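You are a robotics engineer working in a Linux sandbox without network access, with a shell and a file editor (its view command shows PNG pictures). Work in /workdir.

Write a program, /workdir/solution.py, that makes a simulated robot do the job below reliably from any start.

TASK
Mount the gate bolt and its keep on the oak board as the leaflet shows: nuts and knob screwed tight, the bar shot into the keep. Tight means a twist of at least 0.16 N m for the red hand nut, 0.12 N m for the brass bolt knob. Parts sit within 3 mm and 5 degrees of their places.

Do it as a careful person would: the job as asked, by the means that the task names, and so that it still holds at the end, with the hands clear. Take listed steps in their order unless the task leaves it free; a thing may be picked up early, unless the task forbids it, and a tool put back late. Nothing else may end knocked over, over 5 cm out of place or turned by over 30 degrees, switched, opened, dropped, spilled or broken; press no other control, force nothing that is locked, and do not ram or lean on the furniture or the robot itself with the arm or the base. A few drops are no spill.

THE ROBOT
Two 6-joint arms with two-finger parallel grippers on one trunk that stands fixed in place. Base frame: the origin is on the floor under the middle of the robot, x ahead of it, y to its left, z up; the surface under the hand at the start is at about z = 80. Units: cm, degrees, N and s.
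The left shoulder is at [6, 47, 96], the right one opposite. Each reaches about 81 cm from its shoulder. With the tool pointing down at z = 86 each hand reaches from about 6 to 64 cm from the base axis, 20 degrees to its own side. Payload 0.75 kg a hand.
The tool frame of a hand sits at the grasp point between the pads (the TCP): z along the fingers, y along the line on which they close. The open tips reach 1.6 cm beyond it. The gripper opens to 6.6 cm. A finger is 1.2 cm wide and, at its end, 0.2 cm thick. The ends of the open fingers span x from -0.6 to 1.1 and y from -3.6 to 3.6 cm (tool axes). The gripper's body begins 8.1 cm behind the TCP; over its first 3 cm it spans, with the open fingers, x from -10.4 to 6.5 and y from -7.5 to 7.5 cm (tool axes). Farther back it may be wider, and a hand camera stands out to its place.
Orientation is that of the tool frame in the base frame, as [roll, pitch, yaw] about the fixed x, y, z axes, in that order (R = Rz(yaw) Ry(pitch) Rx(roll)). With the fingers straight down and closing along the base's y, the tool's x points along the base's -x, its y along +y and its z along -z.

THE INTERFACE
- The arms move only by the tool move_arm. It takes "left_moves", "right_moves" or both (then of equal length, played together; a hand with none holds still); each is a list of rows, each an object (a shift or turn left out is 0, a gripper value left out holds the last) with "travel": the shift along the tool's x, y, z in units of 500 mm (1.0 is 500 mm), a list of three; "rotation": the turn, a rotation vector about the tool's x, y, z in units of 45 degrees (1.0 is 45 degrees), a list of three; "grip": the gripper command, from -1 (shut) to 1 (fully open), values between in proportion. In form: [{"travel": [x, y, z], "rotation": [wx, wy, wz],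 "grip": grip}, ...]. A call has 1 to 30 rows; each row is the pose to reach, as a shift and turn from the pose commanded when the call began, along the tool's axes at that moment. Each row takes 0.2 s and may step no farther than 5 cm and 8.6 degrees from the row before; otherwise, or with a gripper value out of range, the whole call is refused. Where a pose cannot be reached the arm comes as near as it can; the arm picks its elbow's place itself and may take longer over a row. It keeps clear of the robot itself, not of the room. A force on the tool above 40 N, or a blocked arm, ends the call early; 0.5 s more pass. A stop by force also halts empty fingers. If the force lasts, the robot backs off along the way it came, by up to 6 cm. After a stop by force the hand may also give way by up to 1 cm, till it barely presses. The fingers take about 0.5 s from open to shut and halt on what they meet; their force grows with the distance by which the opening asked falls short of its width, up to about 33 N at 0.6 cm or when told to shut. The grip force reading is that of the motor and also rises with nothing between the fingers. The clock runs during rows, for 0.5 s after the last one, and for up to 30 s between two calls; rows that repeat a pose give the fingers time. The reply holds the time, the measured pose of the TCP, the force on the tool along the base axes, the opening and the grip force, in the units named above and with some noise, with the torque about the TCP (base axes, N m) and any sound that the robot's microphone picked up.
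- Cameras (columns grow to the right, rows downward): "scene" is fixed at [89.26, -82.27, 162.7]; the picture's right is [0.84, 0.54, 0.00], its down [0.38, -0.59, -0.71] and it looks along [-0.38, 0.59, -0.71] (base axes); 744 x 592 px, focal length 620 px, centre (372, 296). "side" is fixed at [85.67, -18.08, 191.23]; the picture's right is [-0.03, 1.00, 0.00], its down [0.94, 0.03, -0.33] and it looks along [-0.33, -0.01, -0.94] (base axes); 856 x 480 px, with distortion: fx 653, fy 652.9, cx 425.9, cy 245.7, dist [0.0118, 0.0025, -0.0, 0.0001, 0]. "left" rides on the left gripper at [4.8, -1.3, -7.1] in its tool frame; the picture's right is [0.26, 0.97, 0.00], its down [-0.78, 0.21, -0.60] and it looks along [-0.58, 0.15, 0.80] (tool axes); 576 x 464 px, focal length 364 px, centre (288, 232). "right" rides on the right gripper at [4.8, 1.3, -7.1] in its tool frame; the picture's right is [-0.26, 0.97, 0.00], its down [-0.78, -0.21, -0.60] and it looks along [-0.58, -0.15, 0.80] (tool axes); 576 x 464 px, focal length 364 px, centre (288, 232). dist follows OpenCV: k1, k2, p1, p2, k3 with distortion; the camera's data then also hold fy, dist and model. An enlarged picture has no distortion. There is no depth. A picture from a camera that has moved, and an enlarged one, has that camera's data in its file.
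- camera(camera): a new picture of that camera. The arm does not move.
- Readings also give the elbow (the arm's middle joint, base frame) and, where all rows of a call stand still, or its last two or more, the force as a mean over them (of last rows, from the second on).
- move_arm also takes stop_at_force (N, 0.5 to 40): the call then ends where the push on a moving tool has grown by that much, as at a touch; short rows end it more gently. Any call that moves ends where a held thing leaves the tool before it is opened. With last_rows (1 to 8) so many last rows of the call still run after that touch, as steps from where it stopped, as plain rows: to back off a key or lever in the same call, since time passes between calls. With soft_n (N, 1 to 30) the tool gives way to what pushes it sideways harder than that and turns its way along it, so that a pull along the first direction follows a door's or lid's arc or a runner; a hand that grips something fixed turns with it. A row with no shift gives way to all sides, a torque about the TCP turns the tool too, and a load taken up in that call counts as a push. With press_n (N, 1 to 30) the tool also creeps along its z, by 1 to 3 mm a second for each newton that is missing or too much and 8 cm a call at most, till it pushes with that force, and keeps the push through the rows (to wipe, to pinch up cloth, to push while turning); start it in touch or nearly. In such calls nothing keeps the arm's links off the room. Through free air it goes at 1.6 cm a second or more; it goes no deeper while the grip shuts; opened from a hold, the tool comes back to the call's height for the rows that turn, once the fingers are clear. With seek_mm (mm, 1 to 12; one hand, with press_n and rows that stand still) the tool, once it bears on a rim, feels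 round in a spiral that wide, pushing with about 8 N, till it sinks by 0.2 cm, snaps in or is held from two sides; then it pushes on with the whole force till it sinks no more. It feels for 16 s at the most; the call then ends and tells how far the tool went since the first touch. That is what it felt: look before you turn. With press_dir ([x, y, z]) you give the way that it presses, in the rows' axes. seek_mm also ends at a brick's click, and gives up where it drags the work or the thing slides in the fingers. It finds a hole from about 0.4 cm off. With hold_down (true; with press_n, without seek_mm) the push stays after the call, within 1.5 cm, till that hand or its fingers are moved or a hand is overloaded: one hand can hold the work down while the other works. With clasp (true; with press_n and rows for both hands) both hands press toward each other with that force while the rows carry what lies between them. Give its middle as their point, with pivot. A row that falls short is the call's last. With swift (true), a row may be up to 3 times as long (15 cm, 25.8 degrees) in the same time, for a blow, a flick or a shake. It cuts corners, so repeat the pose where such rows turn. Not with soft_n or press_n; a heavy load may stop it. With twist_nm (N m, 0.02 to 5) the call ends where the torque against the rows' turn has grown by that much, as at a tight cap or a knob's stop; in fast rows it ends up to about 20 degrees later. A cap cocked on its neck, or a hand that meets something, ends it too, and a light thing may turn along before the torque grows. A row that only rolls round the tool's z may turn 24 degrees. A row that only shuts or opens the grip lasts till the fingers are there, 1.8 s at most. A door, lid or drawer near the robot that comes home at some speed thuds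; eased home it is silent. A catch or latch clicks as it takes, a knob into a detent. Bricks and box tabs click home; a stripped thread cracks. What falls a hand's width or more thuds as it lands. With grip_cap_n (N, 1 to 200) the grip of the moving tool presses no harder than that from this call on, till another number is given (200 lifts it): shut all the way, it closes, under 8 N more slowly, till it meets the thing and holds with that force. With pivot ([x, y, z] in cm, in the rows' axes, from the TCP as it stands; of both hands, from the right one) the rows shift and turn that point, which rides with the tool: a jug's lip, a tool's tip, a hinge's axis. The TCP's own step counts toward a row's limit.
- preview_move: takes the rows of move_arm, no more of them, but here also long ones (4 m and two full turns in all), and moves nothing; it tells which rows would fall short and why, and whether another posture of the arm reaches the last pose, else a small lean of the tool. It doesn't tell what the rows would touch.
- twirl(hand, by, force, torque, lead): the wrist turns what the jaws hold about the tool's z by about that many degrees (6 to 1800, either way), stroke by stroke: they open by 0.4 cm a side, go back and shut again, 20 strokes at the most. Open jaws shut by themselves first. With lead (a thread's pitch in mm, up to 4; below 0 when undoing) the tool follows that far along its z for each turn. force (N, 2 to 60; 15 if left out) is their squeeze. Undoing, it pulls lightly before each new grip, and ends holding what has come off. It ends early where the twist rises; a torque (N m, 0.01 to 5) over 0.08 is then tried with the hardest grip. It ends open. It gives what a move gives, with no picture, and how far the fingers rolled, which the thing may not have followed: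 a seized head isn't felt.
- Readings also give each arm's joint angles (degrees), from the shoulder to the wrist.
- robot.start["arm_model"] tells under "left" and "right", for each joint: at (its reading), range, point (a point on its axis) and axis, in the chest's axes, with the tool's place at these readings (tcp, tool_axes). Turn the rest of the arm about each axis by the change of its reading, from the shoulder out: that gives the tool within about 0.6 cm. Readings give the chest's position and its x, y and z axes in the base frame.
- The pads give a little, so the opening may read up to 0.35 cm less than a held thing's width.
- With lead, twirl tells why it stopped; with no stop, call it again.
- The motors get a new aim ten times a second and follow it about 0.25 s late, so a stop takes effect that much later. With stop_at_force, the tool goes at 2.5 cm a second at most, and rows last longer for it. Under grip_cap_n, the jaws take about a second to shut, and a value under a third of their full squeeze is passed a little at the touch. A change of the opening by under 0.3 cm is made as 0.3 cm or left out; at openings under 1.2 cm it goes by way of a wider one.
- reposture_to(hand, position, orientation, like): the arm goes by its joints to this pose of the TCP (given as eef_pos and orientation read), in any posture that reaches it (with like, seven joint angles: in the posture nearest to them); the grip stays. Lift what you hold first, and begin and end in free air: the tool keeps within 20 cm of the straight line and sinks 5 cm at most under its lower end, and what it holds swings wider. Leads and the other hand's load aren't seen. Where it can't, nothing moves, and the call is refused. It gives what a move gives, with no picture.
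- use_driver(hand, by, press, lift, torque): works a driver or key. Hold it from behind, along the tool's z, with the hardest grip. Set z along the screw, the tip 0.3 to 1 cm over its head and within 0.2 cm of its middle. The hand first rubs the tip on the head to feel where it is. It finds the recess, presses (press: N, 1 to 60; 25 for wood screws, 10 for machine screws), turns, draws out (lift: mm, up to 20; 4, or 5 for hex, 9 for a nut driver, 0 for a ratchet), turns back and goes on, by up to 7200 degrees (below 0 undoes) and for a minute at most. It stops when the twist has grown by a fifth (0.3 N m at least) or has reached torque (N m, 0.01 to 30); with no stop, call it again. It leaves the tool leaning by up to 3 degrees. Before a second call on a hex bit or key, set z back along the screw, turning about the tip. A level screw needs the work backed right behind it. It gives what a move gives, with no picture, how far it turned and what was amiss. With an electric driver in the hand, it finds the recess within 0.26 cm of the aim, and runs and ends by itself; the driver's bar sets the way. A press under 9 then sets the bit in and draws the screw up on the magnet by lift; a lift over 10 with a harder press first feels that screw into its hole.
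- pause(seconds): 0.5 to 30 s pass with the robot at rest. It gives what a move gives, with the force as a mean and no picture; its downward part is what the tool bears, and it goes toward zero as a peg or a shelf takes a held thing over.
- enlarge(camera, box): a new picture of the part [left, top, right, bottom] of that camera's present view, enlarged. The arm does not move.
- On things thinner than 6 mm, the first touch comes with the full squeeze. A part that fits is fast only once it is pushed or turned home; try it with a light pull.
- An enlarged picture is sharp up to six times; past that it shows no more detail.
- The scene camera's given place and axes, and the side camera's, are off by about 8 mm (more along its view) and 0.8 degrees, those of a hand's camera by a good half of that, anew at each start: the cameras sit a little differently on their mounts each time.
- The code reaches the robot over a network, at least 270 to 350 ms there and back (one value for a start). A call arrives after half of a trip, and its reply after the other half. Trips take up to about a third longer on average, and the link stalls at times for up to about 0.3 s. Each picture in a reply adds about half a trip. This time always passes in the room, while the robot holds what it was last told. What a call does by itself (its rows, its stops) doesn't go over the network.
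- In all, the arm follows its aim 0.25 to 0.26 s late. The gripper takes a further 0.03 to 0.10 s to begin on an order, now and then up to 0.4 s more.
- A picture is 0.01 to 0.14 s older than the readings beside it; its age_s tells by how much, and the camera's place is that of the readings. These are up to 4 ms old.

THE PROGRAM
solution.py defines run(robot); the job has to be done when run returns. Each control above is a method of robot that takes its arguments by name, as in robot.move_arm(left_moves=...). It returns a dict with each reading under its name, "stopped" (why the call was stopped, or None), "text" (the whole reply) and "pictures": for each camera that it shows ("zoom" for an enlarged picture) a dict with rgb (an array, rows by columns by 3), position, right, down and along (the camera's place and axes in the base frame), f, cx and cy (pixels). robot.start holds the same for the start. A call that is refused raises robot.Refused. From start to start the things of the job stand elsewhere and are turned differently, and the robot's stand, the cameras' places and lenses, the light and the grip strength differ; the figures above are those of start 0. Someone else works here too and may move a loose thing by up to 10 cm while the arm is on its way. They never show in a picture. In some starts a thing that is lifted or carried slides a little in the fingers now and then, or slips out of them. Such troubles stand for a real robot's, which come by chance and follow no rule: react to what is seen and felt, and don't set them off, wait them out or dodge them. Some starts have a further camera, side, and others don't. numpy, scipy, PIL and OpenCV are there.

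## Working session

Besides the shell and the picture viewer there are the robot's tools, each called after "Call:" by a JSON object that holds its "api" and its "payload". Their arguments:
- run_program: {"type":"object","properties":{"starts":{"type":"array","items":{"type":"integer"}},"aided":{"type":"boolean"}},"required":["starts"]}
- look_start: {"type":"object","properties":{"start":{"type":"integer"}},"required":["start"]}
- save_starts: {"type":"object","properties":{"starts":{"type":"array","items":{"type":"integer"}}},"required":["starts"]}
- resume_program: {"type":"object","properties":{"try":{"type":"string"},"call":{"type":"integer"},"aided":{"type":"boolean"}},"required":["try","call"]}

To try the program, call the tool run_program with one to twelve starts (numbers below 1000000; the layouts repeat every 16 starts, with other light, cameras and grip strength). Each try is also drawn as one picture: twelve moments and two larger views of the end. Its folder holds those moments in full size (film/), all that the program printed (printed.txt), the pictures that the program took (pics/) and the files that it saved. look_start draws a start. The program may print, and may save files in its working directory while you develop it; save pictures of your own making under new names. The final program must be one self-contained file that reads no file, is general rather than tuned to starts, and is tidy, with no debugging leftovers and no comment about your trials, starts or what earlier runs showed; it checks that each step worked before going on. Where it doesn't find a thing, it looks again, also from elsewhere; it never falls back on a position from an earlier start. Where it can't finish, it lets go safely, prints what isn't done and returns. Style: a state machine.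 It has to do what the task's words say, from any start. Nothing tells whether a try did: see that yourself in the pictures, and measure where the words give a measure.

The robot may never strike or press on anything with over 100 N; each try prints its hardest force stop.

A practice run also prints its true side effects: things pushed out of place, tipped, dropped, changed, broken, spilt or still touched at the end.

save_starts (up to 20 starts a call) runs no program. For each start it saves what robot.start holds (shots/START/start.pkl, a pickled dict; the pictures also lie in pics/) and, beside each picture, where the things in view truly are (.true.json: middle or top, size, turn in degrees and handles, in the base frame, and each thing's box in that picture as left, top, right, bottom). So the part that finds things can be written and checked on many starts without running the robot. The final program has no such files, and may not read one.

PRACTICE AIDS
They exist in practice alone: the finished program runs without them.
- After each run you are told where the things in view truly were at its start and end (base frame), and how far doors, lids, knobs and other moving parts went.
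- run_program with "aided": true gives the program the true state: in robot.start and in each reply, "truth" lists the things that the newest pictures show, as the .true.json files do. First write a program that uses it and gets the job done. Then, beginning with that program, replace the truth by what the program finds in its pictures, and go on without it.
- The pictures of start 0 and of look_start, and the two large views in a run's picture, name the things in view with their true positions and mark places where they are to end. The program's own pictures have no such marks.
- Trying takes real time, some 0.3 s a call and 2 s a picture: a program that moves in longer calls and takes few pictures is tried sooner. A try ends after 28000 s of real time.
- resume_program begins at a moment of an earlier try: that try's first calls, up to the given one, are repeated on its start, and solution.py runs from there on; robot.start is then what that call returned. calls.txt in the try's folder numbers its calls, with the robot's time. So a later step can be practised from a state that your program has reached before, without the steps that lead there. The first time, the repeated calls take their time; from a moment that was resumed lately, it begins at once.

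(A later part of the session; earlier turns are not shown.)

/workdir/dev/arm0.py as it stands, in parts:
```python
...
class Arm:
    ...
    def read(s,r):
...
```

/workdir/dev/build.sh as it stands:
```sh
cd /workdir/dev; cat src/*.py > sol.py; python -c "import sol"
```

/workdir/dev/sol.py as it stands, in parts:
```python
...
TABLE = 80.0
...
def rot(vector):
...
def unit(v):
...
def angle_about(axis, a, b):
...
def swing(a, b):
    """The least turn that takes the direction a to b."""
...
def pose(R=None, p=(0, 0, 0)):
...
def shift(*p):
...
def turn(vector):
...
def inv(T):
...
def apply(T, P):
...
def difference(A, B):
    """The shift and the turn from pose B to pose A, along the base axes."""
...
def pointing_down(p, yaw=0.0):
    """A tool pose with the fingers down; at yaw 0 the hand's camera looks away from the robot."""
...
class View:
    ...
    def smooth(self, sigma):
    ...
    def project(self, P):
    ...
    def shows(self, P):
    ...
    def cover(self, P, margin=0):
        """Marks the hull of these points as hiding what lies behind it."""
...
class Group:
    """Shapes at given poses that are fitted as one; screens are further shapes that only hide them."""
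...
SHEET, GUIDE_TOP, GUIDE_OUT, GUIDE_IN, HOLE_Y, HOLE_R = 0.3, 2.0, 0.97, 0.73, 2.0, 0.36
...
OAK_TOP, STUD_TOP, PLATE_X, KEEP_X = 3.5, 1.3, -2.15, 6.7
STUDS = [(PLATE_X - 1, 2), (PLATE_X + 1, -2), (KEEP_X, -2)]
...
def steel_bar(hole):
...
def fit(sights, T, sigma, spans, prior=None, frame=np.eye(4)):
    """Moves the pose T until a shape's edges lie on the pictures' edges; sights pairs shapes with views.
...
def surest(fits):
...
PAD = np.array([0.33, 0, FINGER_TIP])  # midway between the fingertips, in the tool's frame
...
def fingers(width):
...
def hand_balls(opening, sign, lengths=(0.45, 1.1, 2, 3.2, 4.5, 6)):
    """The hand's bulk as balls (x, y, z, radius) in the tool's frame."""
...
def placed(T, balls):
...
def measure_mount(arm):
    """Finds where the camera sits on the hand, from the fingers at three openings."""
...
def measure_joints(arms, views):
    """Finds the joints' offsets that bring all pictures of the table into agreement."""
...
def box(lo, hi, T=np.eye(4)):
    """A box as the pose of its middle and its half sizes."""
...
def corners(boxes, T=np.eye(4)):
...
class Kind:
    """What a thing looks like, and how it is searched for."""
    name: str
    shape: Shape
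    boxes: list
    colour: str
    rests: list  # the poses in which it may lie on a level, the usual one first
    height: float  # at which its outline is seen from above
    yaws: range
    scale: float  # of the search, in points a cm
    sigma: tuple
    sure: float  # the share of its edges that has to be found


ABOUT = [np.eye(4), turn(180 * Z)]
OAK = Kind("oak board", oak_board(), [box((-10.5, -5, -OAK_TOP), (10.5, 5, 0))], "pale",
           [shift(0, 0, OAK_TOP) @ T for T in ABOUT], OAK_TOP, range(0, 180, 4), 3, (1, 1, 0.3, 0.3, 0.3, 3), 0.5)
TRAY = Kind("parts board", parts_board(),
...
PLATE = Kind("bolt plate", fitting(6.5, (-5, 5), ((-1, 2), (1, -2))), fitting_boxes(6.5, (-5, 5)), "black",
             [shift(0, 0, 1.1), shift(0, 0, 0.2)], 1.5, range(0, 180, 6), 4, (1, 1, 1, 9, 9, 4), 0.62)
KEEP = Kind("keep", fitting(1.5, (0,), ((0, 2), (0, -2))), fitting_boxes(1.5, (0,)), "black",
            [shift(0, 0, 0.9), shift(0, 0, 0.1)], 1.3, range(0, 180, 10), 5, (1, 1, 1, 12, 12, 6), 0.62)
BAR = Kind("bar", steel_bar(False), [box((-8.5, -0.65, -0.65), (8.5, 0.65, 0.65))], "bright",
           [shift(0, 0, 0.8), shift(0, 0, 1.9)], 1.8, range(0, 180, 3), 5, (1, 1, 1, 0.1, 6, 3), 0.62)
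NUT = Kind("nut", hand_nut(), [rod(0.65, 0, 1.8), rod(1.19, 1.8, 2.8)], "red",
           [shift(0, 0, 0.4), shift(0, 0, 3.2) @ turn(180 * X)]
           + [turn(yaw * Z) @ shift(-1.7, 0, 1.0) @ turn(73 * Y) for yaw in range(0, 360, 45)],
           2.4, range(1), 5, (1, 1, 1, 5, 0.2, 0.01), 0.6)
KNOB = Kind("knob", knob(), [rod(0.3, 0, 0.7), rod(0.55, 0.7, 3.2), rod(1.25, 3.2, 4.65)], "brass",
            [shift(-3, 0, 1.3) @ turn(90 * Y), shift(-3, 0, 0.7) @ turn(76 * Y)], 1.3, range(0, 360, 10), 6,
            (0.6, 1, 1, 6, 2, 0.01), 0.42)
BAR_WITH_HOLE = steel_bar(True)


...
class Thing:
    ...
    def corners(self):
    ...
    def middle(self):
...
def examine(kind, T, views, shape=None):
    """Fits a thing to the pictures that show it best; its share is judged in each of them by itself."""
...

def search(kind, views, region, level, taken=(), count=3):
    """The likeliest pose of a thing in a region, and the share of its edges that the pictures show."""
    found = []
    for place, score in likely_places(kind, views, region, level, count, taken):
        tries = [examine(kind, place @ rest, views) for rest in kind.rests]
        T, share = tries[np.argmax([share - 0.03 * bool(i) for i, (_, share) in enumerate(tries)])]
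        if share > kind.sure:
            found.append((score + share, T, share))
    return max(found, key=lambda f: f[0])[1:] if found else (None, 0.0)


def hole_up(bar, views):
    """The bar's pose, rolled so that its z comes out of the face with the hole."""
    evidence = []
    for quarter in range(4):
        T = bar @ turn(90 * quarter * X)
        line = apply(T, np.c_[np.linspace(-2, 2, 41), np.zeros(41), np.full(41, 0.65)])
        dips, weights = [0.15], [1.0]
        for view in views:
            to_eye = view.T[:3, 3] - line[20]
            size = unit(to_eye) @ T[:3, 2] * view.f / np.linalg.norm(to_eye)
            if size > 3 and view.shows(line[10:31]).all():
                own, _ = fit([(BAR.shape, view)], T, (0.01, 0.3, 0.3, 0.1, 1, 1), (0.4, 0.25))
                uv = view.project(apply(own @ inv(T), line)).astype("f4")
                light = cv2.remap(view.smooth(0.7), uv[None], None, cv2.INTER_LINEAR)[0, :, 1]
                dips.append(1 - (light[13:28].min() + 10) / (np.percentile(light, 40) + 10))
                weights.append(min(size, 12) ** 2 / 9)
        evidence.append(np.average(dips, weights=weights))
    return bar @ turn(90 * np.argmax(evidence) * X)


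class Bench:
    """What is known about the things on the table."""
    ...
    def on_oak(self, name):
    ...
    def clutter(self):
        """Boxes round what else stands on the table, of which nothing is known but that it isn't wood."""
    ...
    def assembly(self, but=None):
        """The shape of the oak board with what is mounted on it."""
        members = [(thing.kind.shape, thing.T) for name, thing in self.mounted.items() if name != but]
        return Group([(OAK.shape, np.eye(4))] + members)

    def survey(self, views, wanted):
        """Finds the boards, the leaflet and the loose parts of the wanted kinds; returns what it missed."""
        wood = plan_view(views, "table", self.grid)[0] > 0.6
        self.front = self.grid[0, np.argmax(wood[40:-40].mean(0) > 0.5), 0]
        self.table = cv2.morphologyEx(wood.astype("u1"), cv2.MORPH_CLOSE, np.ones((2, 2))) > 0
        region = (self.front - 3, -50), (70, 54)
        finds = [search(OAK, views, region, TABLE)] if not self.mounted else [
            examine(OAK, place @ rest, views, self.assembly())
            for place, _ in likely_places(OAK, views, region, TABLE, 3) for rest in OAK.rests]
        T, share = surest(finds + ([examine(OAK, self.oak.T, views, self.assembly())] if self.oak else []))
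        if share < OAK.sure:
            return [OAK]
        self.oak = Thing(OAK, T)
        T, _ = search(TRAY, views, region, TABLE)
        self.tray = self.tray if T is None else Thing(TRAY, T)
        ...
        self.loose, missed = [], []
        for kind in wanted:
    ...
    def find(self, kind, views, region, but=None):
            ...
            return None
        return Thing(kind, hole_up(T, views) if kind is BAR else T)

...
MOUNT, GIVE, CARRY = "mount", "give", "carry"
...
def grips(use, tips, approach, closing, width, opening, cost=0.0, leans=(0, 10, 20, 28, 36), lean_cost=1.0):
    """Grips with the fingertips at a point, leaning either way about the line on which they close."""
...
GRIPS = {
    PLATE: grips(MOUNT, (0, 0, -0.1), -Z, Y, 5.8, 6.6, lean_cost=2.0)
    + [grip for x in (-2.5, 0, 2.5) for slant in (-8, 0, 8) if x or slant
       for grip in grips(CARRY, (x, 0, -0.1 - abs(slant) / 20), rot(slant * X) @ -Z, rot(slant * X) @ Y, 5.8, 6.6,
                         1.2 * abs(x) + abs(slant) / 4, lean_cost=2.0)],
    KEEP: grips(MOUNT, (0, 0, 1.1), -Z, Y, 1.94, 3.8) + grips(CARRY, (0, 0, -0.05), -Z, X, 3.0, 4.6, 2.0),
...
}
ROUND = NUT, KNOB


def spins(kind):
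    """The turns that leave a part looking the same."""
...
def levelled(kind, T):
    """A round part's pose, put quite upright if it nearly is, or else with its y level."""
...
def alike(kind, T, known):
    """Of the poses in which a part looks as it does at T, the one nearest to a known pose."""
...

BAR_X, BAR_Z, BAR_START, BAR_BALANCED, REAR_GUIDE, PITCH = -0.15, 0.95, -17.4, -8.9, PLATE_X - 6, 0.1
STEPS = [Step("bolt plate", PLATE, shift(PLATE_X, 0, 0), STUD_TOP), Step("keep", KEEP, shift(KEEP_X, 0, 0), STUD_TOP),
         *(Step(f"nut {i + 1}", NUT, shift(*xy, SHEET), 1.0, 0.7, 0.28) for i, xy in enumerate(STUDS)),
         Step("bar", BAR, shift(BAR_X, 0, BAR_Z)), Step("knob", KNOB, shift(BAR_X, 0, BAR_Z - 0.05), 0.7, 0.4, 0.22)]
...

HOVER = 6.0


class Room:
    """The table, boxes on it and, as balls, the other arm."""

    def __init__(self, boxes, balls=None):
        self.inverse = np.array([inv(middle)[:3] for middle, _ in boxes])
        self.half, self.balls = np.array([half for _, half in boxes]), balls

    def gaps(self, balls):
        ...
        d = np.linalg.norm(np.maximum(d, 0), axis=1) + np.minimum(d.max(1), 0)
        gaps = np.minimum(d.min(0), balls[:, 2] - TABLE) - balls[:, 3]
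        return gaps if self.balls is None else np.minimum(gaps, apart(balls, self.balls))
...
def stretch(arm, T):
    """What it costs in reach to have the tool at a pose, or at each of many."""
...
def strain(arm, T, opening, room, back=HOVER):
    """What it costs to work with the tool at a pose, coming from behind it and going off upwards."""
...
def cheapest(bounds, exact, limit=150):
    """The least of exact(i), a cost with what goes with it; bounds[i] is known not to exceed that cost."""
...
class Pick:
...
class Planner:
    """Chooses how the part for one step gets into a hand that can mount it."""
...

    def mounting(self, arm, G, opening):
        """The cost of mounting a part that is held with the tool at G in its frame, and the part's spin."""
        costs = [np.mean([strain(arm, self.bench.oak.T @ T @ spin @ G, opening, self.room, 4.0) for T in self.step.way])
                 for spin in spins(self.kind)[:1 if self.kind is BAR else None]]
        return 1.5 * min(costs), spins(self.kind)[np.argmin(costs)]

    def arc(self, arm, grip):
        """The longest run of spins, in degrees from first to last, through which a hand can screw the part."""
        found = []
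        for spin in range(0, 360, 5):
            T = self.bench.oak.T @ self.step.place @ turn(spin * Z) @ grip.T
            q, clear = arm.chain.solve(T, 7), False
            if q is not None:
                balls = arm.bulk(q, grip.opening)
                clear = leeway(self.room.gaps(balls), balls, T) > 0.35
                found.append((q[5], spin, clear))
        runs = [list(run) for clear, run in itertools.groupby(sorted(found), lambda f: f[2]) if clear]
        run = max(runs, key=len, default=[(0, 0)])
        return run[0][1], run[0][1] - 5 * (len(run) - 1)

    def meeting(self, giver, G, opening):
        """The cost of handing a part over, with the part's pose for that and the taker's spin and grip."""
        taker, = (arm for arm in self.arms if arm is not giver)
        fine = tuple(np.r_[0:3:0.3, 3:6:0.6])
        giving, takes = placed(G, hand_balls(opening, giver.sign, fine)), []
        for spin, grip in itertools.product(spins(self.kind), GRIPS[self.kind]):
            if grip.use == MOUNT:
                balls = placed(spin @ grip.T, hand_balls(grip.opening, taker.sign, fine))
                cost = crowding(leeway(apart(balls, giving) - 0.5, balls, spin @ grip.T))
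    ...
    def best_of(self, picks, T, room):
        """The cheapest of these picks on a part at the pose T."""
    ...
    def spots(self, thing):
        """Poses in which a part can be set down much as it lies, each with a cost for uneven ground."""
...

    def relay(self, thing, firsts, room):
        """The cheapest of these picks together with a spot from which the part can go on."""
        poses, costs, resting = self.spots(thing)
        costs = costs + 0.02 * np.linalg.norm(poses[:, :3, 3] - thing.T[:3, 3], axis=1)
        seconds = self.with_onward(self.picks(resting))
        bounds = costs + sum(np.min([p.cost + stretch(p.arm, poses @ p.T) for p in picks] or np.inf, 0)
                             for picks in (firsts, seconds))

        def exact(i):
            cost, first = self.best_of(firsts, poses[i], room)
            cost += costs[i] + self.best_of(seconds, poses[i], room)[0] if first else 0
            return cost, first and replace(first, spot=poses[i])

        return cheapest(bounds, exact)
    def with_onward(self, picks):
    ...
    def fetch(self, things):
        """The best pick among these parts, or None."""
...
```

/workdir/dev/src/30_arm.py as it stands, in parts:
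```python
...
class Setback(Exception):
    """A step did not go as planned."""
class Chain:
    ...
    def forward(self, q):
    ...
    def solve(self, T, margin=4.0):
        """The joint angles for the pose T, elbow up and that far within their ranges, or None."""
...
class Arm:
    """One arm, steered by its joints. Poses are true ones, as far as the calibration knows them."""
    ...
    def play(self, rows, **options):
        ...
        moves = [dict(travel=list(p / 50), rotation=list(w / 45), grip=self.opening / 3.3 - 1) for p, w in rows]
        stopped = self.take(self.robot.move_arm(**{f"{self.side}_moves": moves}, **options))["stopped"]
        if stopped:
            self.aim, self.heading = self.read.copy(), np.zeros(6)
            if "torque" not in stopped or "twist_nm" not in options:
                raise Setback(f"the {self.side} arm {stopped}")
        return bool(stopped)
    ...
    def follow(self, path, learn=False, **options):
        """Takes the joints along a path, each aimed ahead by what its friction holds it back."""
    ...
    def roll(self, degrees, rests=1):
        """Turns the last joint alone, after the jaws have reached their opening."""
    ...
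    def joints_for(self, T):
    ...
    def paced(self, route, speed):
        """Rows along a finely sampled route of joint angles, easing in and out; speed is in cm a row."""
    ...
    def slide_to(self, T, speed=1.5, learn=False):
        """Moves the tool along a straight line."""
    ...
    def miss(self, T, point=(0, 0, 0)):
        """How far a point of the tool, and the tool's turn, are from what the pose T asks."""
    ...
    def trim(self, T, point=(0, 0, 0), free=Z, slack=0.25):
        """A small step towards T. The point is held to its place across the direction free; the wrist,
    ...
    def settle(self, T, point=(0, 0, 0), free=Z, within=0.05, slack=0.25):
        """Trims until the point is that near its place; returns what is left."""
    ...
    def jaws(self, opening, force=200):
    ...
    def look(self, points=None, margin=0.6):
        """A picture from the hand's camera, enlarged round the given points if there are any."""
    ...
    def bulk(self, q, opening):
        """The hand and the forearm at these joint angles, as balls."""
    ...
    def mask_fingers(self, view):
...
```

```bash
cd /workdir; python - <<'E'
p='/workdir/dev/src/60_plan.py';s=open(p).read()
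s=s.replace('''    def __init__(self, boxes, balls=None):
        self.inverse''','''    def __init__(self, boxes, balls=None):
        boxes = [box((-200, -200, 0), (200, 200, TABLE)), *boxes]
        self.inverse''')
s=s.replace("gaps = np.minimum(d.min(0), balls[:, 2] - TABLE) - balls[:, 3]","gaps = d.min(0) - balls[:, 3]")
s=s.replace('''ROUND = NUT, KNOB
''','''BAR_ENDS = grips(CARRY, (-7.6, 0, -0.25), -Z, Y, 1.3, 3.2, leans=(0, 10, 20, 28))
BAR_NUDGES = grips(CARRY, (-9.7, 0, -0.3), -Z, Y, 0.0, 0.0, leans=(0, 10, 20, 28))
ROUND = NUT, KNOB
''')
s=s.replace('''    def mounting(self, arm, G, opening):
        """The cost of mounting a part that is held with the tool at G in its frame, and the part's spin."""
        costs = [np.mean([strain(arm, self.bench.oak.T @ T @ spin @ G, opening, self.room, 4.0) for T in self.step.way])
                 for spin in spins(self.kind)[:1 if self.kind is BAR else None]]
        return 1.5 * min(costs), spins(self.kind)[np.argmin(costs)]
''','''    def mounting(self, arm, G, opening):
        """The cost of mounting a part that is held with the tool at G in its frame, and the part's spin."""
        costs = [np.mean([strain(arm, self.bench.oak.T @ T @ spin @ G, opening, self.room, 4.0) for T in self.step.way])
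                 for spin in spins(self.kind)[:1 if self.kind is BAR else None]]
        return 1.5 * min(costs), spins(self.kind)[np.argmin(costs)]

    def farthest(self, arm, G, opening, x):
        """How far on the oak board a hand at G in the bar's frame can take the bar's middle from x."""
        for x in np.arange(x, BAR_X + 0.2, 0.1):
            T = self.bench.oak.T @ shift(x + 0.1, 0, BAR_Z) @ G
            q, balls = arm.chain.solve(T), placed(T, hand_balls(opening, arm.sign, FINE))
            if q is None or self.room.gaps(balls[balls[:, 2] > T[2, 3] - 0.8]).min() < 0.2:
                break
        return min(x, BAR_X)

    def pushing(self, options, x):
        """The best of these grips, and the arm for it, to move the bar on from x."""
        def cost(arm, grip):
            end = self.farthest(arm, grip.T, grip.width, x)
            way = [self.bench.oak.T @ shift(at, 0, BAR_Z) @ grip.T for at in (x, max(x, end - 0.6))]
            useless = np.inf if end < min(x + 1, BAR_X) else 0
            return useless + grip.cost + BAR_X - end + sum(strain(arm, T, grip.opening, self.room, 4.0) for T in way)

        picks = [Pick(arm, None, np.eye(4), grip, cost(arm, grip)) for arm in self.arms for grip in options]
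        return min((pick for pick in picks if np.isfinite(pick.cost)), key=lambda pick: pick.cost, default=None)
''')
s=s.replace('''        fine = tuple(np.r_[0:3:0.3, 3:6:0.6])
''','').replace("giver.sign, fine","giver.sign, FINE").replace("taker.sign, fine","taker.sign, FINE")
s=s.replace("HOVER = 6.0\n","HOVER = 6.0\nFINE = tuple(np.r_[0:3:0.2, 3:6:0.6])\n")
s=s.replace("-17.4, -8.9,","-17.4, -9.6,")
s=s.replace('''    def relay(self, thing, firsts, room):
        """The cheapest of these picks together with a spot from which the part can go on."""
        poses, costs, resting = self.spots(thing)
        costs = costs + 0.02 * np.linalg.norm(poses[:, :3, 3] - thing.T[:3, 3], axis=1)
        seconds = self.with_onward(self.picks(resting))
        bounds = costs + sum(np.min([p.cost + stretch(p.arm, poses @ p.T) for p in picks] or np.inf, 0)
                             for picks in (firsts, seconds))

        def exact(i):
            cost, first = self.best_of(firsts, poses[i], room)
            cost += costs[i] + self.best_of(seconds, poses[i], room)[0] if first else 0
            return cost, first and replace(first, spot=poses[i])
''','''    def relay(self, thing, firsts, room, onward=True):
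        """The cheapest of these picks together with a spot for the part, from which it can go on if that is asked."""
        poses, costs, resting = self.spots(thing)
        costs = costs + 0.02 * np.linalg.norm(poses[:, :3, 3] - thing.T[:3, 3], axis=1)
        legs = [firsts, self.with_onward(self.picks(resting))] if onward else [firsts]
        bounds = costs + sum(np.min([p.cost + stretch(p.arm, poses @ p.T) for p in picks] or np.inf, 0)
                             for picks in legs)

        def exact(i):
            found = [self.best_of(picks, poses[i], room) for picks in legs]
            return costs[i] + sum(cost for cost, _ in found), found[0][1] and replace(found[0][1], spot=poses[i])
''')
open(p,'w').write(s)
p='/workdir/dev/src/30_arm.py';s=open(p).read()
s=s.replace('''        stopped = self.take(self.robot.move_arm(**{f"{self.side}_moves": moves}, **options))["stopped"]
''','''        try:
            stopped = self.take(self.robot.move_arm(**{f"{self.side}_moves": moves}, **options))["stopped"]
        except self.robot.Refused as refusal:
            raise Setback(f"a move of the {self.side} arm was refused: {refusal}")
''')
open(p,'w').write(s)
p='/workdir/dev/src/50_find.py';s=open(p).read()
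s=s.replace('''def search(kind, views, region, level, taken=(), count=3):''','''def identify(kind, poses, views):
    """The best fit from these starting poses; the first of them has the benefit of the doubt."""
    tries = [examine(kind, T, views) for T in poses]
    return tries[np.argmax([share - 0.03 * bool(i) for i, (_, share) in enumerate(tries)])]


def search(kind, views, region, level, taken=(), count=3):''')
s=s.replace('''        tries = [examine(kind, place @ rest, views) for rest in kind.rests]
        T, share = tries[np.argmax([share - 0.03 * bool(i) for i, (_, share) in enumerate(tries)])]
''','''        T, share = identify(kind, [place @ rest for rest in kind.rests], views)
''')
s=s.replace('''def hole_up(bar, views):
    """The bar's pose, rolled so that its z comes out of the face with the hole."""
    evidence = []
    for quarter in range(4):
        T = bar @ turn(90 * quarter * X)
        line = apply(T, np.c_[np.linspace(-2, 2, 41), np.zeros(41), np.full(41, 0.65)])
        dips, weights = [0.15], [1.0]
        for view in views:
            to_eye = view.T[:3, 3] - line[20]
            size = unit(to_eye) @ T[:3, 2] * view.f / np.linalg.norm(to_eye)
            if size > 3 and view.shows(line[10:31]).all():
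                own, _ = fit([(BAR.shape, view)], T, (0.01, 0.3, 0.3, 0.1, 1, 1), (0.4, 0.25))
                uv = view.project(apply(own @ inv(T), line)).astype("f4")
                light = cv2.remap(view.smooth(0.7), uv[None], None, cv2.INTER_LINEAR)[0, :, 1]
                dips.append(1 - (light[13:28].min() + 10) / (np.percentile(light, 40) + 10))
                weights.append(min(size, 12) ** 2 / 9)
        evidence.append(np.average(dips, weights=weights))
    return bar @ turn(90 * np.argmax(evidence) * X)
''','''UNSEEN = 0.15


def hole_depth(bar, views):
    """How much darker than the rest the middle of the bar's z face is; UNSEEN if no picture shows it."""
    line = apply(bar, np.c_[np.linspace(-2, 2, 41), np.zeros(41), np.full(41, 0.65)])
    dips, weights = [UNSEEN], [1.0]
    for view in views:
        to_eye = view.T[:3, 3] - line[20]
        size = unit(to_eye) @ bar[:3, 2] * view.f / np.linalg.norm(to_eye)
        if size > 3 and view.shows(line[10:31]).all():
            own, _ = fit([(BAR.shape, view)], bar, (0.01, 0.3, 0.3, 0.1, 1, 1), (0.4, 0.25))
            uv = view.project(apply(own @ inv(bar), line)).astype("f4")
            light = cv2.remap(view.smooth(0.7), uv[None], None, cv2.INTER_LINEAR)[0, :, 1]
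            dips.append(1 - (light[13:28].min() + 10) / (np.percentile(light, 40) + 10))
            weights.append(min(size, 12) ** 2 / 9)
    return np.average(dips, weights=weights)


def hole_up(bar, views):
    """The bar's pose, rolled so that its z comes out of the face with the hole."""
    return max((bar @ turn(90 * quarter * X) for quarter in range(4)), key=lambda T: hole_depth(T, views))
''')
s=s.replace("BAR_WITH_HOLE = steel_bar(True)\n","")
s=s.replace('''    sure: float  # the share of its edges that has to be found
''','''    sure: float  # the share of its edges that has to be found
    detailed: Shape = None  # its shape once it is known which way up it is

    def __post_init__(self):
        self.detailed = self.detailed or self.shape
''').replace("(1, 1, 1, 0.1, 6, 3), 0.62)","(1, 1, 1, 0.1, 6, 3), 0.62,\n           steel_bar(True))")
s=s.replace("members = [(thing.kind.shape, thing.T)","members = [(thing.kind.detailed, thing.T)")
s=s.replace('''    def survey(self, views, wanted):''','''    def refit(self, name, views, sigma, spans):
        """Measures anew where on the oak board a mounted part is; returns the share of its edges that were found."""
        part = self.mounted[name]
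        screens = [(shape, inv(part.T) @ T) for shape, T in self.assembly(name).members]
        sights = [(Group([(part.kind.detailed, np.eye(4))], screens), view) for view in views]
        T, share = fit(sights, self.oak.T @ part.T, sigma, spans)
        if share > 0.8 * part.kind.sure:
            part.T = inv(self.oak.T) @ T
        return share

    def survey(self, views, wanted):''')
s=s.replace("return Thing(kind, hole_up(T, views) if kind is BAR else T)","return Thing(kind, hole_up(T, views) if kind is BAR else levelled(kind, T))")
open(p,'w').write(s)
E
cat > dev/src/70_hands.py <<'E'


# ---------------------------------------------------------------- handling

# Where each hand looks from: x, y to its own side, z, yaw to its own side, lean.
OUTLOOKS = [(17, 24, 112, 0, 0), (18, 4, 111, -10, 0), (31, 2, 107, -20, 0), (30, 12, 107, 55, 0), (40, 8, 105, 0, 12),
            (42, 22, 110, 0, 8), (30, 18, 111, 0, 0), (40, 35, 110, 0, 8), (26, 36, 112, 20, 0)]
CLOSE_SPANS = 0.5, 0.35, 0.25, 0.16, 0.1


class Hands:
    """Both arms at work over the bench."""

    def __init__(self, robot, bench):
        self.bench, self.arms = bench, [Arm(robot, side) for side in ("right", "left")]

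    def other(self, arm):
        return self.arms[1 - self.arms.index(arm)]

    def room(self, arm, but=None, clutter=()):
        other = self.other(arm)
        held = Thing(other.held.kind, other.T @ other.held.T).boxes if other.held else []
        return Room([*self.bench.boxes(but), *held, *clutter], other.bulk(other.q, other.width))

    def travel(self, arm, T):
        """Swings the arm to a pose, rising on the way as far as it takes to clear all things."""
        room, t = self.room(arm, clutter=self.bench.clutter()), np.linspace(0, 1, 25)[:, None]
        line = arm.q + t * (arm.joints_for(T) - arm.q)
        hump = np.sin(np.pi / 2 * np.minimum(1, 4 * np.minimum(t, 1 - t))) * [0, -1, 0, 0, 1, 0]
        P = arm.held.corners if arm.held else PAD[None]
        load = np.vstack([np.c_[P.mean(0) + k * (P - P.mean(0)), np.zeros(len(P))] for k in (1, 0.6, 0.2)])
        way = t[:, 0] * (np.linalg.norm(T[:3, 3] - arm.T[:3, 3]) + np.ptp(line[:, 5]) / 8)
        routes = []
        for rise in (0, 3, 6, 10, 15, 22):
            route = np.clip(line + rise * hump, arm.chain.low + 0.5, arm.chain.high - 0.5)
            gaps = np.array([room.gaps(np.vstack([arm.bulk(q, arm.width), placed(arm.chain.forward(q), load)])).min()
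                             for q in route])
            needed = np.minimum(2.5, np.minimum(gaps[0] + 0.3 * way, gaps[-1] + 0.3 * way[::-1]) - 0.3)
            routes.append(((needed - gaps).max(), route))
            if routes[-1][0] <= 0:
                break
        path = arm.paced(min(routes, key=lambda r: r[0])[1], 2.4 if arm.held else 3.2)
        arm.follow(path + path[-1:])

    def park(self, arm):
        T = pointing_down((15, 30 * arm.sign, 113))
        if np.linalg.norm(arm.miss(T)) > 8:
            self.travel(arm, T)

    def look_round(self, variation, calibrate=False):
        """Pictures of the whole bench from both hands; each variation looks from other places."""
        views, k = [], variation % 4
        for arm in self.arms:
            self.park(arm)
        for arm in self.arms:
            if arm.opening < arm.WIDEST:
                arm.jaws(arm.WIDEST)
            for i, (x, y, z, yaw, lean) in enumerate(OUTLOOKS[:9 if arm.sign > 0 or variation else 7]):
                y, z, yaw = y + (0, 3, 1, 5)[k], z - (0, 1, 4, 2)[k], yaw + (0, 20, -20, 40)[k]
                self.travel(arm, pose(rot(-lean * Y), (x, y * arm.sign, z)) @ pointing_down((0, 0, 0), yaw * arm.sign))
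                if calibrate and i >= 2 and arm.mount is arm.given_mount:
                    measure_mount(arm)
                views.append(arm.look())
            self.park(arm)
        for view in views:
            view.arm.mask_fingers(view)
        return views, min(measure_joints(self.arms, views))

    def cover_load(self, arm, view):
        for part in arm.held.boxes if arm.held else []:
            view.cover(corners([part], view.T @ inv(arm.mount)), 0.008 * view.f)
        return view

    def vantage(self, arm, T, points, heights=(3, 5)):
        """A pose near T from which the camera sees these points past the fingers and what they hold."""
        room, lens, options = self.room(arm), arm.lens, []
        across = unit(T[:3, 1] * [1, 1, 0])
        for x, y, z in itertools.product((0, -2.5, 2.5, 5), (0, -4, 4, -7, 7), heights):
            A = shift(x * np.cross(across, -Z) + y * across + z * Z) @ T
            lens.T, lens.width = A @ arm.mount, arm.width
            arm.mask_fingers(lens)
            hidden = 1 - self.cover_load(arm, lens).shows(points).mean()
            options.append((10 * hidden + 0.3 * np.linalg.norm([x, y, z]), A))
        return cheapest([cost for cost, _ in options], lambda i: (
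            options[i][0] + 0.3 * strain(arm, options[i][1], arm.width, room, 0.0), options[i][1]))[1]

    def sight_oak(self, arm, points, but=None, wide=True):
        """Measures the oak board's pose, most exactly near these points on it; returns the pictures."""
        oak = self.bench.oak
        views = [arm.look()] * wide if wide else []
        views = [self.cover_load(arm, view) for view in views + [arm.look(apply(oak.T, points), 1.5)]]
        level = pose(swing(oak.T[:3, 2], Z) @ oak.T[:3, :3], oak.T[:3, 3])
        sights, frame = [(self.bench.assembly(but), view) for view in views], shift(np.mean(points, 0))
        sigma = (1, 1, 0.4, 0.6, 0.6, 3) if wide else (0.3, 0.3, 0.1, 0.3, 0.3, 1.5)
        T, share = surest(fit(sights, oak.T, sigma, spans, level, frame)
                          for spans in (CLOSE_SPANS, (1.2, 0.8) + CLOSE_SPANS))
        if share < 0.4:
            raise Setback("the oak board is not where it was")
        oak.T = T
        return views

    def sight_held(self, arm):
        """Measures how the part sits in the fingers."""
        held = arm.held
        if abs(arm.width - arm.grip.width + 0.12) > 0.33:
            raise Setback(f"the {arm.side} hand has no proper hold on the {held.kind.name}")
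        view = arm.look(apply(arm.T, held.corners))
        view.T, frame = arm.mount, inv(held.T) @ shift(PAD)
        shape = held.kind.detailed if arm.grip.use == MOUNT else held.kind.shape
        sigma = 0.4, 0.08, 0.3, 4 if held.kind is PLATE else 1, 6, 1.5

        def from_slip(x=0, z=0, tilt=0):
            return fit([(shape, view)], shift(PAD + [x, 0, z]) @ turn(tilt * Y) @ shift(-PAD) @ held.T, sigma,
                       CLOSE_SPANS, frame=frame)

        T, share = from_slip()
        if share < held.kind.sure:
            T, share = surest([(T, share)] + [from_slip(*slip) for slip in
                                              itertools.product((-0.6, 0, 0.6), (0, 0.5), (-14, 0, 14))])
        if share < 0.7 * held.kind.sure:
            raise Setback(f"the {held.kind.name} is not seen in the {arm.side} hand")
        held.T = T
        return view

    def close_in(self, arm, T, grip, force=200):
        """Brings the open fingers the last short way to the pose T and shuts them."""
        near = T @ shift(0, 0, -0.8)
        if np.linalg.norm(arm.miss(T, PAD)[:3]) > 1.2:
            arm.slide_to(near, 0.8)
            arm.settle(near, PAD, T[:3, 2], 0.08, 0.4)
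        arm.slide_to(T, 0.4, learn=True)
        if np.linalg.norm(arm.miss(T, PAD)[:3]) > 0.12:
            arm.trim(T, PAD, T[:3, 2], 0.05)
        arm.jaws(0, force)
        if abs(arm.width - grip.width + 0.12) > 0.33:
            raise Setback(f"the {arm.side} hand closed to {arm.width:.1f} cm, not on {grip.width:.1f} cm")

    def grasp(self, arm, thing, pick, view, lying):
        """Takes a part of which a first picture has been taken from behind the grip."""
        kind = thing.kind
        arm.slide_to(thing.T @ pick.T @ shift(0, 0, -2.5))
        views = [view, arm.look(thing.corners)]
        T, share = fit([(kind.shape, v) for v in views], thing.T, 0.5 * np.array(kind.sigma), CLOSE_SPANS)
        if share < 0.75 * kind.sure:
            raise Setback(f"the {kind.name} is not where it was")
        thing.T = levelled(kind, alike(kind, T, thing.T)) if lying else alike(kind, T, thing.T)
        target = thing.T @ pick.T
        self.close_in(arm, target, pick.grip)
        seen = inv(arm.T) @ thing.T
        arm.held, arm.grip = Thing(kind, shift(0, inv(pick.T)[1, 3] - seen[1, 3], 0) @ seen), pick.grip

    def let_go(self, arm, gap=1.4, back=4.0):
        arm.held = None
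        arm.jaws(arm.width + gap)
        self.back_off(arm, back)

    def back_off(self, arm, back):
        """Draws the hand back along the fingers, as far as the arm reaches."""
        for share in (1, 0.6, 0.3):
            T = arm.T @ shift(0, 0, -back * share)
            if arm.chain.solve(T, 1.0) is not None:
                return arm.slide_to(T)

    def set_down(self, arm, spot):
        """Puts the held part down loose; returns it as it then lies."""
        self.travel(arm, shift(0, 0, 3) @ spot @ inv(arm.held.T))
        self.sight_held(arm)
        thing, T = Thing(arm.held.kind, spot), spot @ inv(arm.held.T)
        arm.slide_to(shift(0, 0, 0.6) @ T, learn=True)
        for depth in (0.25, 0.55):
            arm.slide_to(shift(0, 0, -depth) @ T, 0.3)
            if arm.miss(shift(0, 0, -depth) @ T, PAD)[2] < -0.2:
                break
        thing.T = levelled(thing.kind, arm.T @ arm.held.T)
        self.bench.loose.append(thing)
        self.let_go(arm)

    def lower(self, arm, goal, entry, depth):
        """Lowers the held part over its goal till it is that deep past the entry; true if it got there."""
        def at(height, aside=(0, 0)):
            return shift(*aside, height) @ goal @ inv(arm.held.T)

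        def sunk():
            return entry - ((arm.T @ arm.held.T)[2, 3] - goal[2, 3])

        arm.slide_to(at(entry + 0.45), 1.0)
        arm.settle(at(entry + 0.35), arm.held.T[:3, 3], within=0.035, slack=0.15)
        arm.slide_to(at(entry - depth - 0.3), 0.2)
        if sunk() < 0.6 * depth:
            turns = np.linspace(0, 3, 26)
            spiral = 0.25 * np.minimum(turns / 2.6, (3 - turns) / 0.4) * np.exp(2j * np.pi * turns)
            arm.follow([arm.joints_for(at(entry - depth - 0.3, (c.real, c.imag))) for c in spiral])
        if sunk() < 0.6 * depth:
            arm.slide_to(at(entry + 1.0), 0.5)
            return False
        return True

    def wind(self, arm, T, angles, press, **options):
        """Turns a gripped part, now at T, clockwise through these angles; true if its torque ended that."""
        G = inv(T) @ arm.T
        return arm.follow([arm.joints_for(T @ shift(0, 0, -press - PITCH * a / 360) @ turn(-a * Z) @ G)
                           for a in angles], **options)
E
cat > dev/src/80_job.py <<'E'


# ---------------------------------------------------------------- the job

class State(Enum):
    CALIBRATE = auto()
    SURVEY = auto()
    PLAN = auto()
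    PICK = auto()
    RELAY = auto()
    HAND_OVER = auto()
    SEAT = auto()
    SCREW = auto()
    TIGHTEN = auto()
    INSERT = auto()
    SHOOT = auto()
    INSPECT = auto()
    RECOVER = auto()
    GIVE_UP = auto()
    DONE = auto()


def around(xy, radius, heights):
    return np.array([[xy[0] + x, xy[1] + y, z] for x in (-radius, radius) for y in (-radius, radius) for z in heights])


class Job:
    """Each state is a method of the same name that returns the next state."""

    SETBACKS = 7  # allowed for each step
    LIGHT_GRIP = 12.0

    def __init__(self, robot):
        self.bench = Bench()
        self.hands = Hands(robot, self.bench)
        self.state, self.todo, self.step = State.CALIBRATE, list(STEPS), STEPS[0]
        self.arm = self.choice = None
        self.surveys = self.setbacks = self.plans = self.strokes = self.inspections = 0

    def advance(self):
        try:
            self.state = getattr(self, self.state.name.lower())()
        except Setback as setback:
            print(f"{self.step.name}, {self.state.name.lower()}: {setback}")
            self.setbacks += 1
            self.state = State.RECOVER if self.setbacks <= self.SETBACKS else State.GIVE_UP

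    def planner(self, step=None):
        return Planner(self.bench, self.hands.arms, step or self.step)

    def finish_step(self):
        print(f"{self.step.name}: done")
        self.todo.remove(self.step)
        self.setbacks = self.plans = self.strokes = 0
        return State.PLAN

    def marks(self):
        """Points on the oak board that show where the present part has to go."""
        kind, place = self.step.kind, self.step.place
        if kind is BAR:
            return around((REAR_GUIDE + 0.5, 0), 1.0, (SHEET, GUIDE_TOP))
        if kind is KNOB:
            return around(self.bench.mounted["bar"].T[:2, 3], 0.6, [BAR_Z + 0.65])
        studs = {PLATE: STUDS[:2], KEEP: [STUDS[2], (KEEP_X, 2)], NUT: [place[:2, 3]]}[kind]
        return np.vstack([around(xy, 0.35, (SHEET, STUD_TOP)) for xy in studs])

    def calibrate(self):
        return self.survey(calibrate=True)

    def survey(self, calibrate=False):
        calibrate = calibrate or any(arm.mount is arm.given_mount for arm in self.hands.arms)
        self.surveys += 1
        views, matches = self.hands.look_round(self.surveys - 1, calibrate)
        if matches < 40:
            raise Setback("too little of the table is seen to check the arms against")
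        missed = self.bench.survey(views, [step.kind for step in self.todo if step.name not in self.bench.mounted])
        if OAK in missed:
            raise Setback("the oak board is not found")
        return State.PLAN

    def plan(self):
        if not self.todo:
            return State.INSPECT
        self.step, self.plans = self.todo[0], self.plans + 1
        if self.plans > 12:
            self.plans = 0
            raise Setback("no headway")
        if self.step.name in self.bench.mounted:
            return State.SHOOT if self.step.kind is BAR else State.SCREW
        things = [thing for thing in self.bench.loose if thing.kind is self.step.kind]
        self.choice = self.planner().fetch(things)
        if not self.choice:
            raise Setback(f"the {self.step.kind.name} is {'out of reach' if things else 'not found'}")
        self.arm = self.choice.arm
        return State.PICK

    def pick(self):
        arm, pick, thing, kind = self.arm, self.choice, self.choice.thing, self.step.kind
        self.hands.park(self.hands.other(arm))
        self.hands.travel(arm, thing.T @ pick.T @ shift(0, 0, -HOVER))
        view, planned = arm.look(thing.corners, 2.5), thing.T @ pick.T
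        ground = shift(*thing.middle[:2], max(TABLE, thing.corners[:, 2].min() - 0.4))
        T, share = identify(kind, [thing.T] + [ground @ rest for rest in kind.rests if kind is NUT], [view])
        if share < 0.85 * kind.sure:
            raise Setback(f"the {kind.name} is not where it was")
        thing.T = levelled(kind, alike(kind, T, thing.T))
        change = difference(thing.T @ pick.T @ shift(PAD), planned @ shift(PAD))
        if np.linalg.norm(change[:3]) > 1.2 or np.linalg.norm(change[3:]) > 7:
            return State.PLAN
        arm.jaws(pick.grip.opening)
        self.hands.grasp(arm, thing, pick, view, lying=True)
        self.bench.loose.remove(thing)
        arm.slide_to(shift(0, 0, HOVER / 2) @ arm.T, 0.8)
        self.hands.sight_held(arm)
        if pick.spot is not None:
            return State.RELAY
        return State.HAND_OVER if pick.grip.use == GIVE else State.INSERT if kind is BAR else State.SEAT

    def relay(self):
        self.hands.set_down(self.arm, self.choice.spot)
        return State.PLAN

    def hand_over(self):
        giver, taker, kind = self.arm, self.hands.other(self.arm), self.step.kind
        _, meeting = self.planner().meeting(giver, inv(giver.held.T), giver.grip.opening)
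        if not meeting:
            raise Setback("the hands cannot meet")
        place, take = meeting
        self.hands.travel(giver, place @ inv(giver.held.T))
        self.hands.sight_held(giver)
        thing = Thing(kind, giver.T @ giver.held.T)
        self.hands.travel(taker, thing.T @ take.T @ shift(0, 0, -HOVER))
        view = taker.look(thing.corners, 2.0)
        T, share = examine(kind, thing.T, [view])
        if share < 0.7 * kind.sure:
            raise Setback(f"the {kind.name} is not seen in the other hand")
        thing.T = alike(kind, T, thing.T)
        if kind is BAR and hole_depth(thing.T, [view]) < UNSEEN:
            raise Setback("the bar's hole is on another face")
        taker.jaws(take.grip.opening)
        self.hands.grasp(taker, thing, take, view, lying=False)
        self.hands.let_go(giver, 1.8, HOVER)
        self.hands.park(giver)
        self.hands.sight_held(taker)
        self.arm = taker
        return State.INSERT if kind is BAR else State.SEAT

    def place_of(self, step):
        """Where a part belongs on the oak board, as the parts under it really lie."""
        return shift(*self.bench.mounted["bar"].T[:2, 3], step.place[2, 3]) if step.kind is KNOB else step.place

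    def seat(self):
        arm, step, bench, hands = self.arm, self.step, self.bench, self.hands
        if step.thread:
            G = inv(arm.held.T)
            start = self.planner().arc(arm, GRIPS[step.kind][0])[0]
            spin = turn((start - angle_about(Z, GRIPS[step.kind][0].T[:3, 0], G[:3, 0]) - 3) * Z)
        else:
            spin = self.planner().mounting(arm, inv(arm.held.T), arm.grip.opening)[1]
        for _ in range(3):
            T = bench.oak.T @ self.place_of(step) @ spin @ inv(arm.held.T)
            hands.travel(arm, hands.vantage(arm, T, apply(bench.oak.T, self.marks())))
            views = hands.sight_oak(arm, self.marks())
            if step.kind is KNOB:
                bench.refit("bar", views, (0.3, 0.05, 0.01, 0.01, 0.01, 0.2), CLOSE_SPANS)
            goal = bench.oak.T @ self.place_of(step) @ spin
            arm.slide_to(shift(0, 0, step.entry + 1.5) @ goal @ inv(arm.held.T))
            hands.sight_held(arm)
            if hands.lower(arm, goal, step.entry, step.entry - step.thread if step.thread else 0.5):
                break
        else:
            raise Setback(f"the {step.kind.name} does not go on")
        bench.mounted[step.name] = Thing(step.kind, self.place_of(step) @ shift(0, 0, step.thread))
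        if step.thread:
            return State.SCREW
        arm.slide_to(shift(0, 0, -0.15) @ goal @ inv(arm.held.T), 0.3)
        if step.kind is PLATE:
            self.make_room(arm)
        hands.let_go(arm, 0.8 if step.kind is KEEP else 1.4)
        views = hands.sight_oak(arm, corners(step.kind.boxes, step.place), step.name)
        share = bench.refit(step.name, views, (0.1, 0.1, 0.5, 3, 3, 2), CLOSE_SPANS)
        off = difference(bench.mounted[step.name].T, step.place)
        if share < 0.8 * step.kind.sure or np.linalg.norm(off[:3]) > 0.35 or np.linalg.norm(off[3:]) > 5:
            del bench.mounted[step.name]
            raise Setback(f"the {step.kind.name} does not lie in its place")
        bench.mounted[step.name].T = shift(*off[:2], 0) @ step.place @ turn(off[5] * Z)
        return self.finish_step()

    def make_room(self, arm):
        """Draws the oak board a little away from the leaflet if a hand could hardly turn the keep's nut there."""
        oak, was = self.bench.oak, self.bench.oak.T
        for distance in (0, 1.5, 2.0, 2.5):
            oak.T = was @ shift(-distance, 0, 0)
            first, last = self.planner(STEPS[4]).arc(self.hands.arms[0], GRIPS[NUT][0])
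            if first - last >= 150:
                break
        if distance:
            arm.slide_to(shift(oak.T[:3, 3] - was[:3, 3]) @ arm.T, 0.3)

    def regrip(self, spin, force):
        """Takes hold of the part that is being screwed, at that spin of the hand; returns the part's pose."""
        arm, step, bench, hands, grip = self.arm, self.step, self.bench, self.hands, GRIPS[self.step.kind][0]
        part, far = bench.mounted[step.name], arm.grip is None or arm.side != self.arm.side

        def place():
            return bench.oak.T @ shift(part.T[:3, 3]) @ turn(spin * Z)

        far = np.linalg.norm(arm.miss(place() @ grip.T, PAD)[:3]) > 1.5
        arm.held = None
        arm.jaws(grip.opening)
        if far:
            hands.travel(arm, place() @ grip.T @ shift(0, 0, -3))
        else:
            arm.roll(arm.joints_for(place() @ grip.T)[5] - arm.q[5])
        views = hands.sight_oak(arm, part.corners, step.name, wide=far)
        if bench.refit(step.name, views, (0.1, 0.1, 0.3, 0.5, 0.5, 0.01), CLOSE_SPANS[1:]) < 0.8 * step.kind.sure:
            del bench.mounted[step.name]
            raise Setback(f"the {step.kind.name} is not on its thread")
        hands.close_in(arm, place() @ grip.T, grip, force)
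        return place()

    def screw(self):
        step, arm = self.step, self.arm
        if not arm.held:
            arcs = [(self.planner().arc(a, GRIPS[step.kind][0]), a) for a in self.hands.arms]
            arm = self.arm = max(arcs, key=lambda found: found[0][0] - found[0][1] + 60 * (found[1] is arm))[1]
            self.hands.park(self.hands.other(arm))
        first, last = self.planner().arc(arm, GRIPS[step.kind][0])
        if first - last < 30:
            raise Setback("there is no room to turn the hand")
        if arm.held:
            arm.jaws(0, self.LIGHT_GRIP)
            T = arm.T @ arm.held.T
            T, press = pose(swing(T[:3, 2], Z) @ T[:3, :3], T[:3, 3]), 0.25
            arm.held = None
        else:
            T, press = self.regrip(first, self.LIGHT_GRIP), 0.15
        self.strokes += (first - last) / 360
        if self.strokes > step.thread / PITCH + 5:
            self.strokes = 0
            raise Setback(f"the {step.kind.name} does not get tight")
        tight = self.hands.wind(arm, T, np.linspace(2, first - last - 5, (first - last) // 8 + 1), press, twist_nm=0.1)
        part = self.bench.mounted[step.name]
        part.T = shift(0, 0, 0 if tight else -PITCH * (first - last) / 360) @ part.T
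        return State.TIGHTEN if tight else State.SCREW

    def tighten(self):
        step, arm = self.step, self.arm
        first, last = self.planner().arc(arm, GRIPS[step.kind][0])
        T, turned = self.regrip(first, 200), 0
        while arm.twist < step.torque:
            turned += 2.5 if arm.twist > 0.06 else 5
            if turned > min(45, first - last):
                return State.SCREW
            arm.follow([arm.joints_for(T @ shift(0, 0, -0.35) @ turn(-turned * Z) @ GRIPS[step.kind][0].T)])
        height = self.bench.mounted[step.name].T[2, 3] - step.place[2, 3]
        self.hands.let_go(arm)
        if height > 0.3:
            raise Setback(f"the {step.kind.name} is tight but stands {height:.1f} cm too high")
        return self.finish_step()

    def channel(self, x, lift=0.06):
        """The bar's pose in the guides with its middle at x on the oak board."""
        return self.bench.on_oak("bolt plate").T @ shift(x - PLATE_X, 0, BAR_Z + lift)

    def bar_x(self, arm):
        return (inv(self.bench.oak.T) @ arm.T @ arm.held.T)[0, 3]

    def push(self, arm, end, stride):
        """Slides the held bar on to that x, watching the board; false if the board goes along instead."""
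        while end - self.bar_x(arm) > 0.15:
            x, was = self.bar_x(arm), self.bench.oak.T
            T = self.channel(min(end, x + stride)) @ inv(arm.held.T)
            arm.slide_to(T, 0.35, learn=True)
            arm.trim(T, PAD, was[:3, 0])
            self.hands.sight_oak(arm, self.marks(), "bar")
            if (inv(was) @ self.bench.oak.T)[0, 3] > 0.4:
                return False
        return True

    def insert(self):
        arm, bench, hands = self.arm, self.bench, self.hands
        hands.travel(arm, shift(0, 0, 2.5) @ self.channel(BAR_START - 0.5) @ inv(arm.held.T))
        hands.sight_oak(arm, self.marks())
        nose = 8.5 * X
        for aside in ((0, 0), (0, 0.15), (0, -0.12), (0.15, 0), (-0.15, 0), None):
            if aside is None:
                raise Setback("the bar does not go into the guide")
            hands.sight_held(arm)
            arm.slide_to(self.channel(BAR_START - 0.3, 0.15) @ inv(arm.held.T), 0.8)
            hands.sight_oak(arm, self.marks())
            hands.sight_held(arm)
            T = self.channel(BAR_START + 0.2) @ shift(0, *aside) @ inv(arm.held.T)
            arm.settle(T, apply(arm.held.T, nose), bench.oak.T[:3, 0], 0.04, 0.2)
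            was = bench.oak.T
            arm.slide_to(shift(1.5 * was[:3, 0]) @ T, 0.2, learn=True)
            hands.sight_oak(arm, self.marks())
            if self.bar_x(arm) + 8.5 > REAR_GUIDE + 0.55:
                break
            arm.slide_to(T, 0.5)
        end = self.planner().farthest(arm, inv(arm.held.T), arm.grip.width, self.bar_x(arm))
        if not self.push(arm, end, 3.0):
            arm.slide_to(self.channel(BAR_START - 0.5) @ inv(arm.held.T), 0.5)
            raise Setback("the bar sticks in the guide")
        bench.mounted["bar"] = Thing(BAR, shift(self.bar_x(arm), 0, BAR_Z))
        hands.let_go(arm)
        return State.SHOOT

    def sight_bar(self, arm):
        bar = self.bench.mounted["bar"]
        views = self.hands.sight_oak(arm, apply(bar.T, [[-8.5, 0, 0], [1, 0, 0]]), "bar")
        if self.bench.refit("bar", views, (0.5, 0.1, 0.1, 0.1, 2, 1), (0.8,) + CLOSE_SPANS) < 0.8 * BAR.sure:
            del self.bench.mounted["bar"]
            raise Setback("the bar is not in the guides")
        return bar.T[0, 3]

    def shoot(self):
        bench, hands, bar = self.bench, self.hands, self.bench.mounted["bar"]
        self.strokes += 1
        if self.strokes > 7:
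            self.strokes = 0
            raise Setback("the bar does not go home")
        x = bar.T[0, 3]
        pick = self.planner().pushing(BAR_ENDS, x) if x < BAR_X - 3.5 else None
        pick = pick or self.planner().pushing(BAR_NUDGES, x)
        if not pick:
            raise Setback("the bar's end is out of reach")
        arm, grip = pick.arm, pick.grip
        self.arm = arm
        hands.park(hands.other(arm))
        hands.travel(arm, bench.on_oak("bar").T @ grip.T @ shift(0, 0, -3.5))
        if self.sight_bar(arm) < BAR_X - 0.12:
            T = bench.on_oak("bar").T
            arm.jaws(grip.opening)
            if grip.width:
                hands.close_in(arm, T @ grip.T, grip)
                arm.held, arm.grip = Thing(BAR, inv(arm.T) @ T), grip
                self.push(arm, self.planner().farthest(arm, inv(arm.held.T), grip.width, bar.T[0, 3]), 2.2)
                bar.T = shift(self.bar_x(arm), 0, BAR_Z)
                hands.let_go(arm)
            else:
                P = placed(grip.T, hand_balls(0.0, arm.sign, FINE))
                slack = -8.5 - P[np.abs(P[:, 2]) < 0.55, 0].max()
                arm.slide_to(T @ shift(slack - 0.5, 0, 0) @ grip.T, 0.8)
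                arm.settle(T @ shift(slack - 0.4, 0, 0) @ grip.T, PAD, T[:3, 0], 0.08)
                arm.slide_to(self.channel(BAR_X + slack, 0) @ grip.T, 0.25, learn=True)
                bar.T = shift((inv(bench.oak.T) @ arm.T @ inv(grip.T))[0, 3] - slack, 0, BAR_Z)
                arm.slide_to(shift(-0.5 * T[:3, 0]) @ arm.T)
                arm.jaws(arm.WIDEST)
                hands.back_off(arm, 3.5)
            self.sight_bar(arm)
        return self.finish_step() if bar.T[0, 3] > BAR_X - 0.18 else State.SHOOT

    def inspect(self):
        for arm in self.hands.arms:
            self.hands.park(arm)
        return State.DONE

    def free_hands(self):
        """Gets both hands clear of the work, and sets down what they hold."""
        for arm in self.hands.arms:
            holding = arm.held and self.step.name not in self.bench.mounted and arm.width > 0.5
            if not holding:
                self.hands.let_go(arm, 1.0 * (arm.opening < 0.1), 4.0 * (arm.T[2, 3] < TABLE + 20))
        for arm in self.hands.arms:
            if arm.held:
                self.hands.park(self.hands.other(arm))
                arm.slide_to(shift(0, 0, 2) @ arm.T)
                thing, grip = Thing(arm.held.kind, arm.T @ arm.held.T), replace(arm.grip, T=inv(arm.held.T))
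                pick = self.planner().relay(thing, [Pick(arm, thing, np.eye(4), grip)], self.hands.room(arm), False)[1]
                self.hands.set_down(arm, pick.spot)

    def recover(self):
        self.free_hands()
        return State.SURVEY

    def give_up(self):
        try:
            self.free_hands()
            for arm in self.hands.arms:
                self.hands.park(arm)
        except Setback as setback:
            print(f"could not clear the hands: {setback}")
        print("not done:", ", ".join(step.name for step in self.todo))
        return State.DONE


def run(robot):
    job = Job(robot)
    while job.state is not State.DONE:
        job.advance()
E
python - <<'E'
p='/workdir/dev/src/70_hands.py';s=open(p).read()
s=s.replace("views = [arm.look()] * wide if wide else []","views = [arm.look()] if wide else []")
open(p,'w').write(s)
p='/workdir/dev/src/80_job.py';s=open(p).read()
s=s.replace("part, far = bench.mounted[step.name], arm.grip is None or arm.side != self.arm.side","part = bench.mounted[step.name]")
open(p,'w').write(s)
E
bash dev/build.sh; wc -l dev/sol.py; cat runs/014_start17/calls.txt | tail -3; ls runs/014_start17
```

```text
2060 dev/sol.py
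134 279.8 s move_arm
135 282.1 s move_arm
136 282.4 s enlarge
calls.txt
film
film.png
log.pkl
pics
printed.txt
solution.py
```

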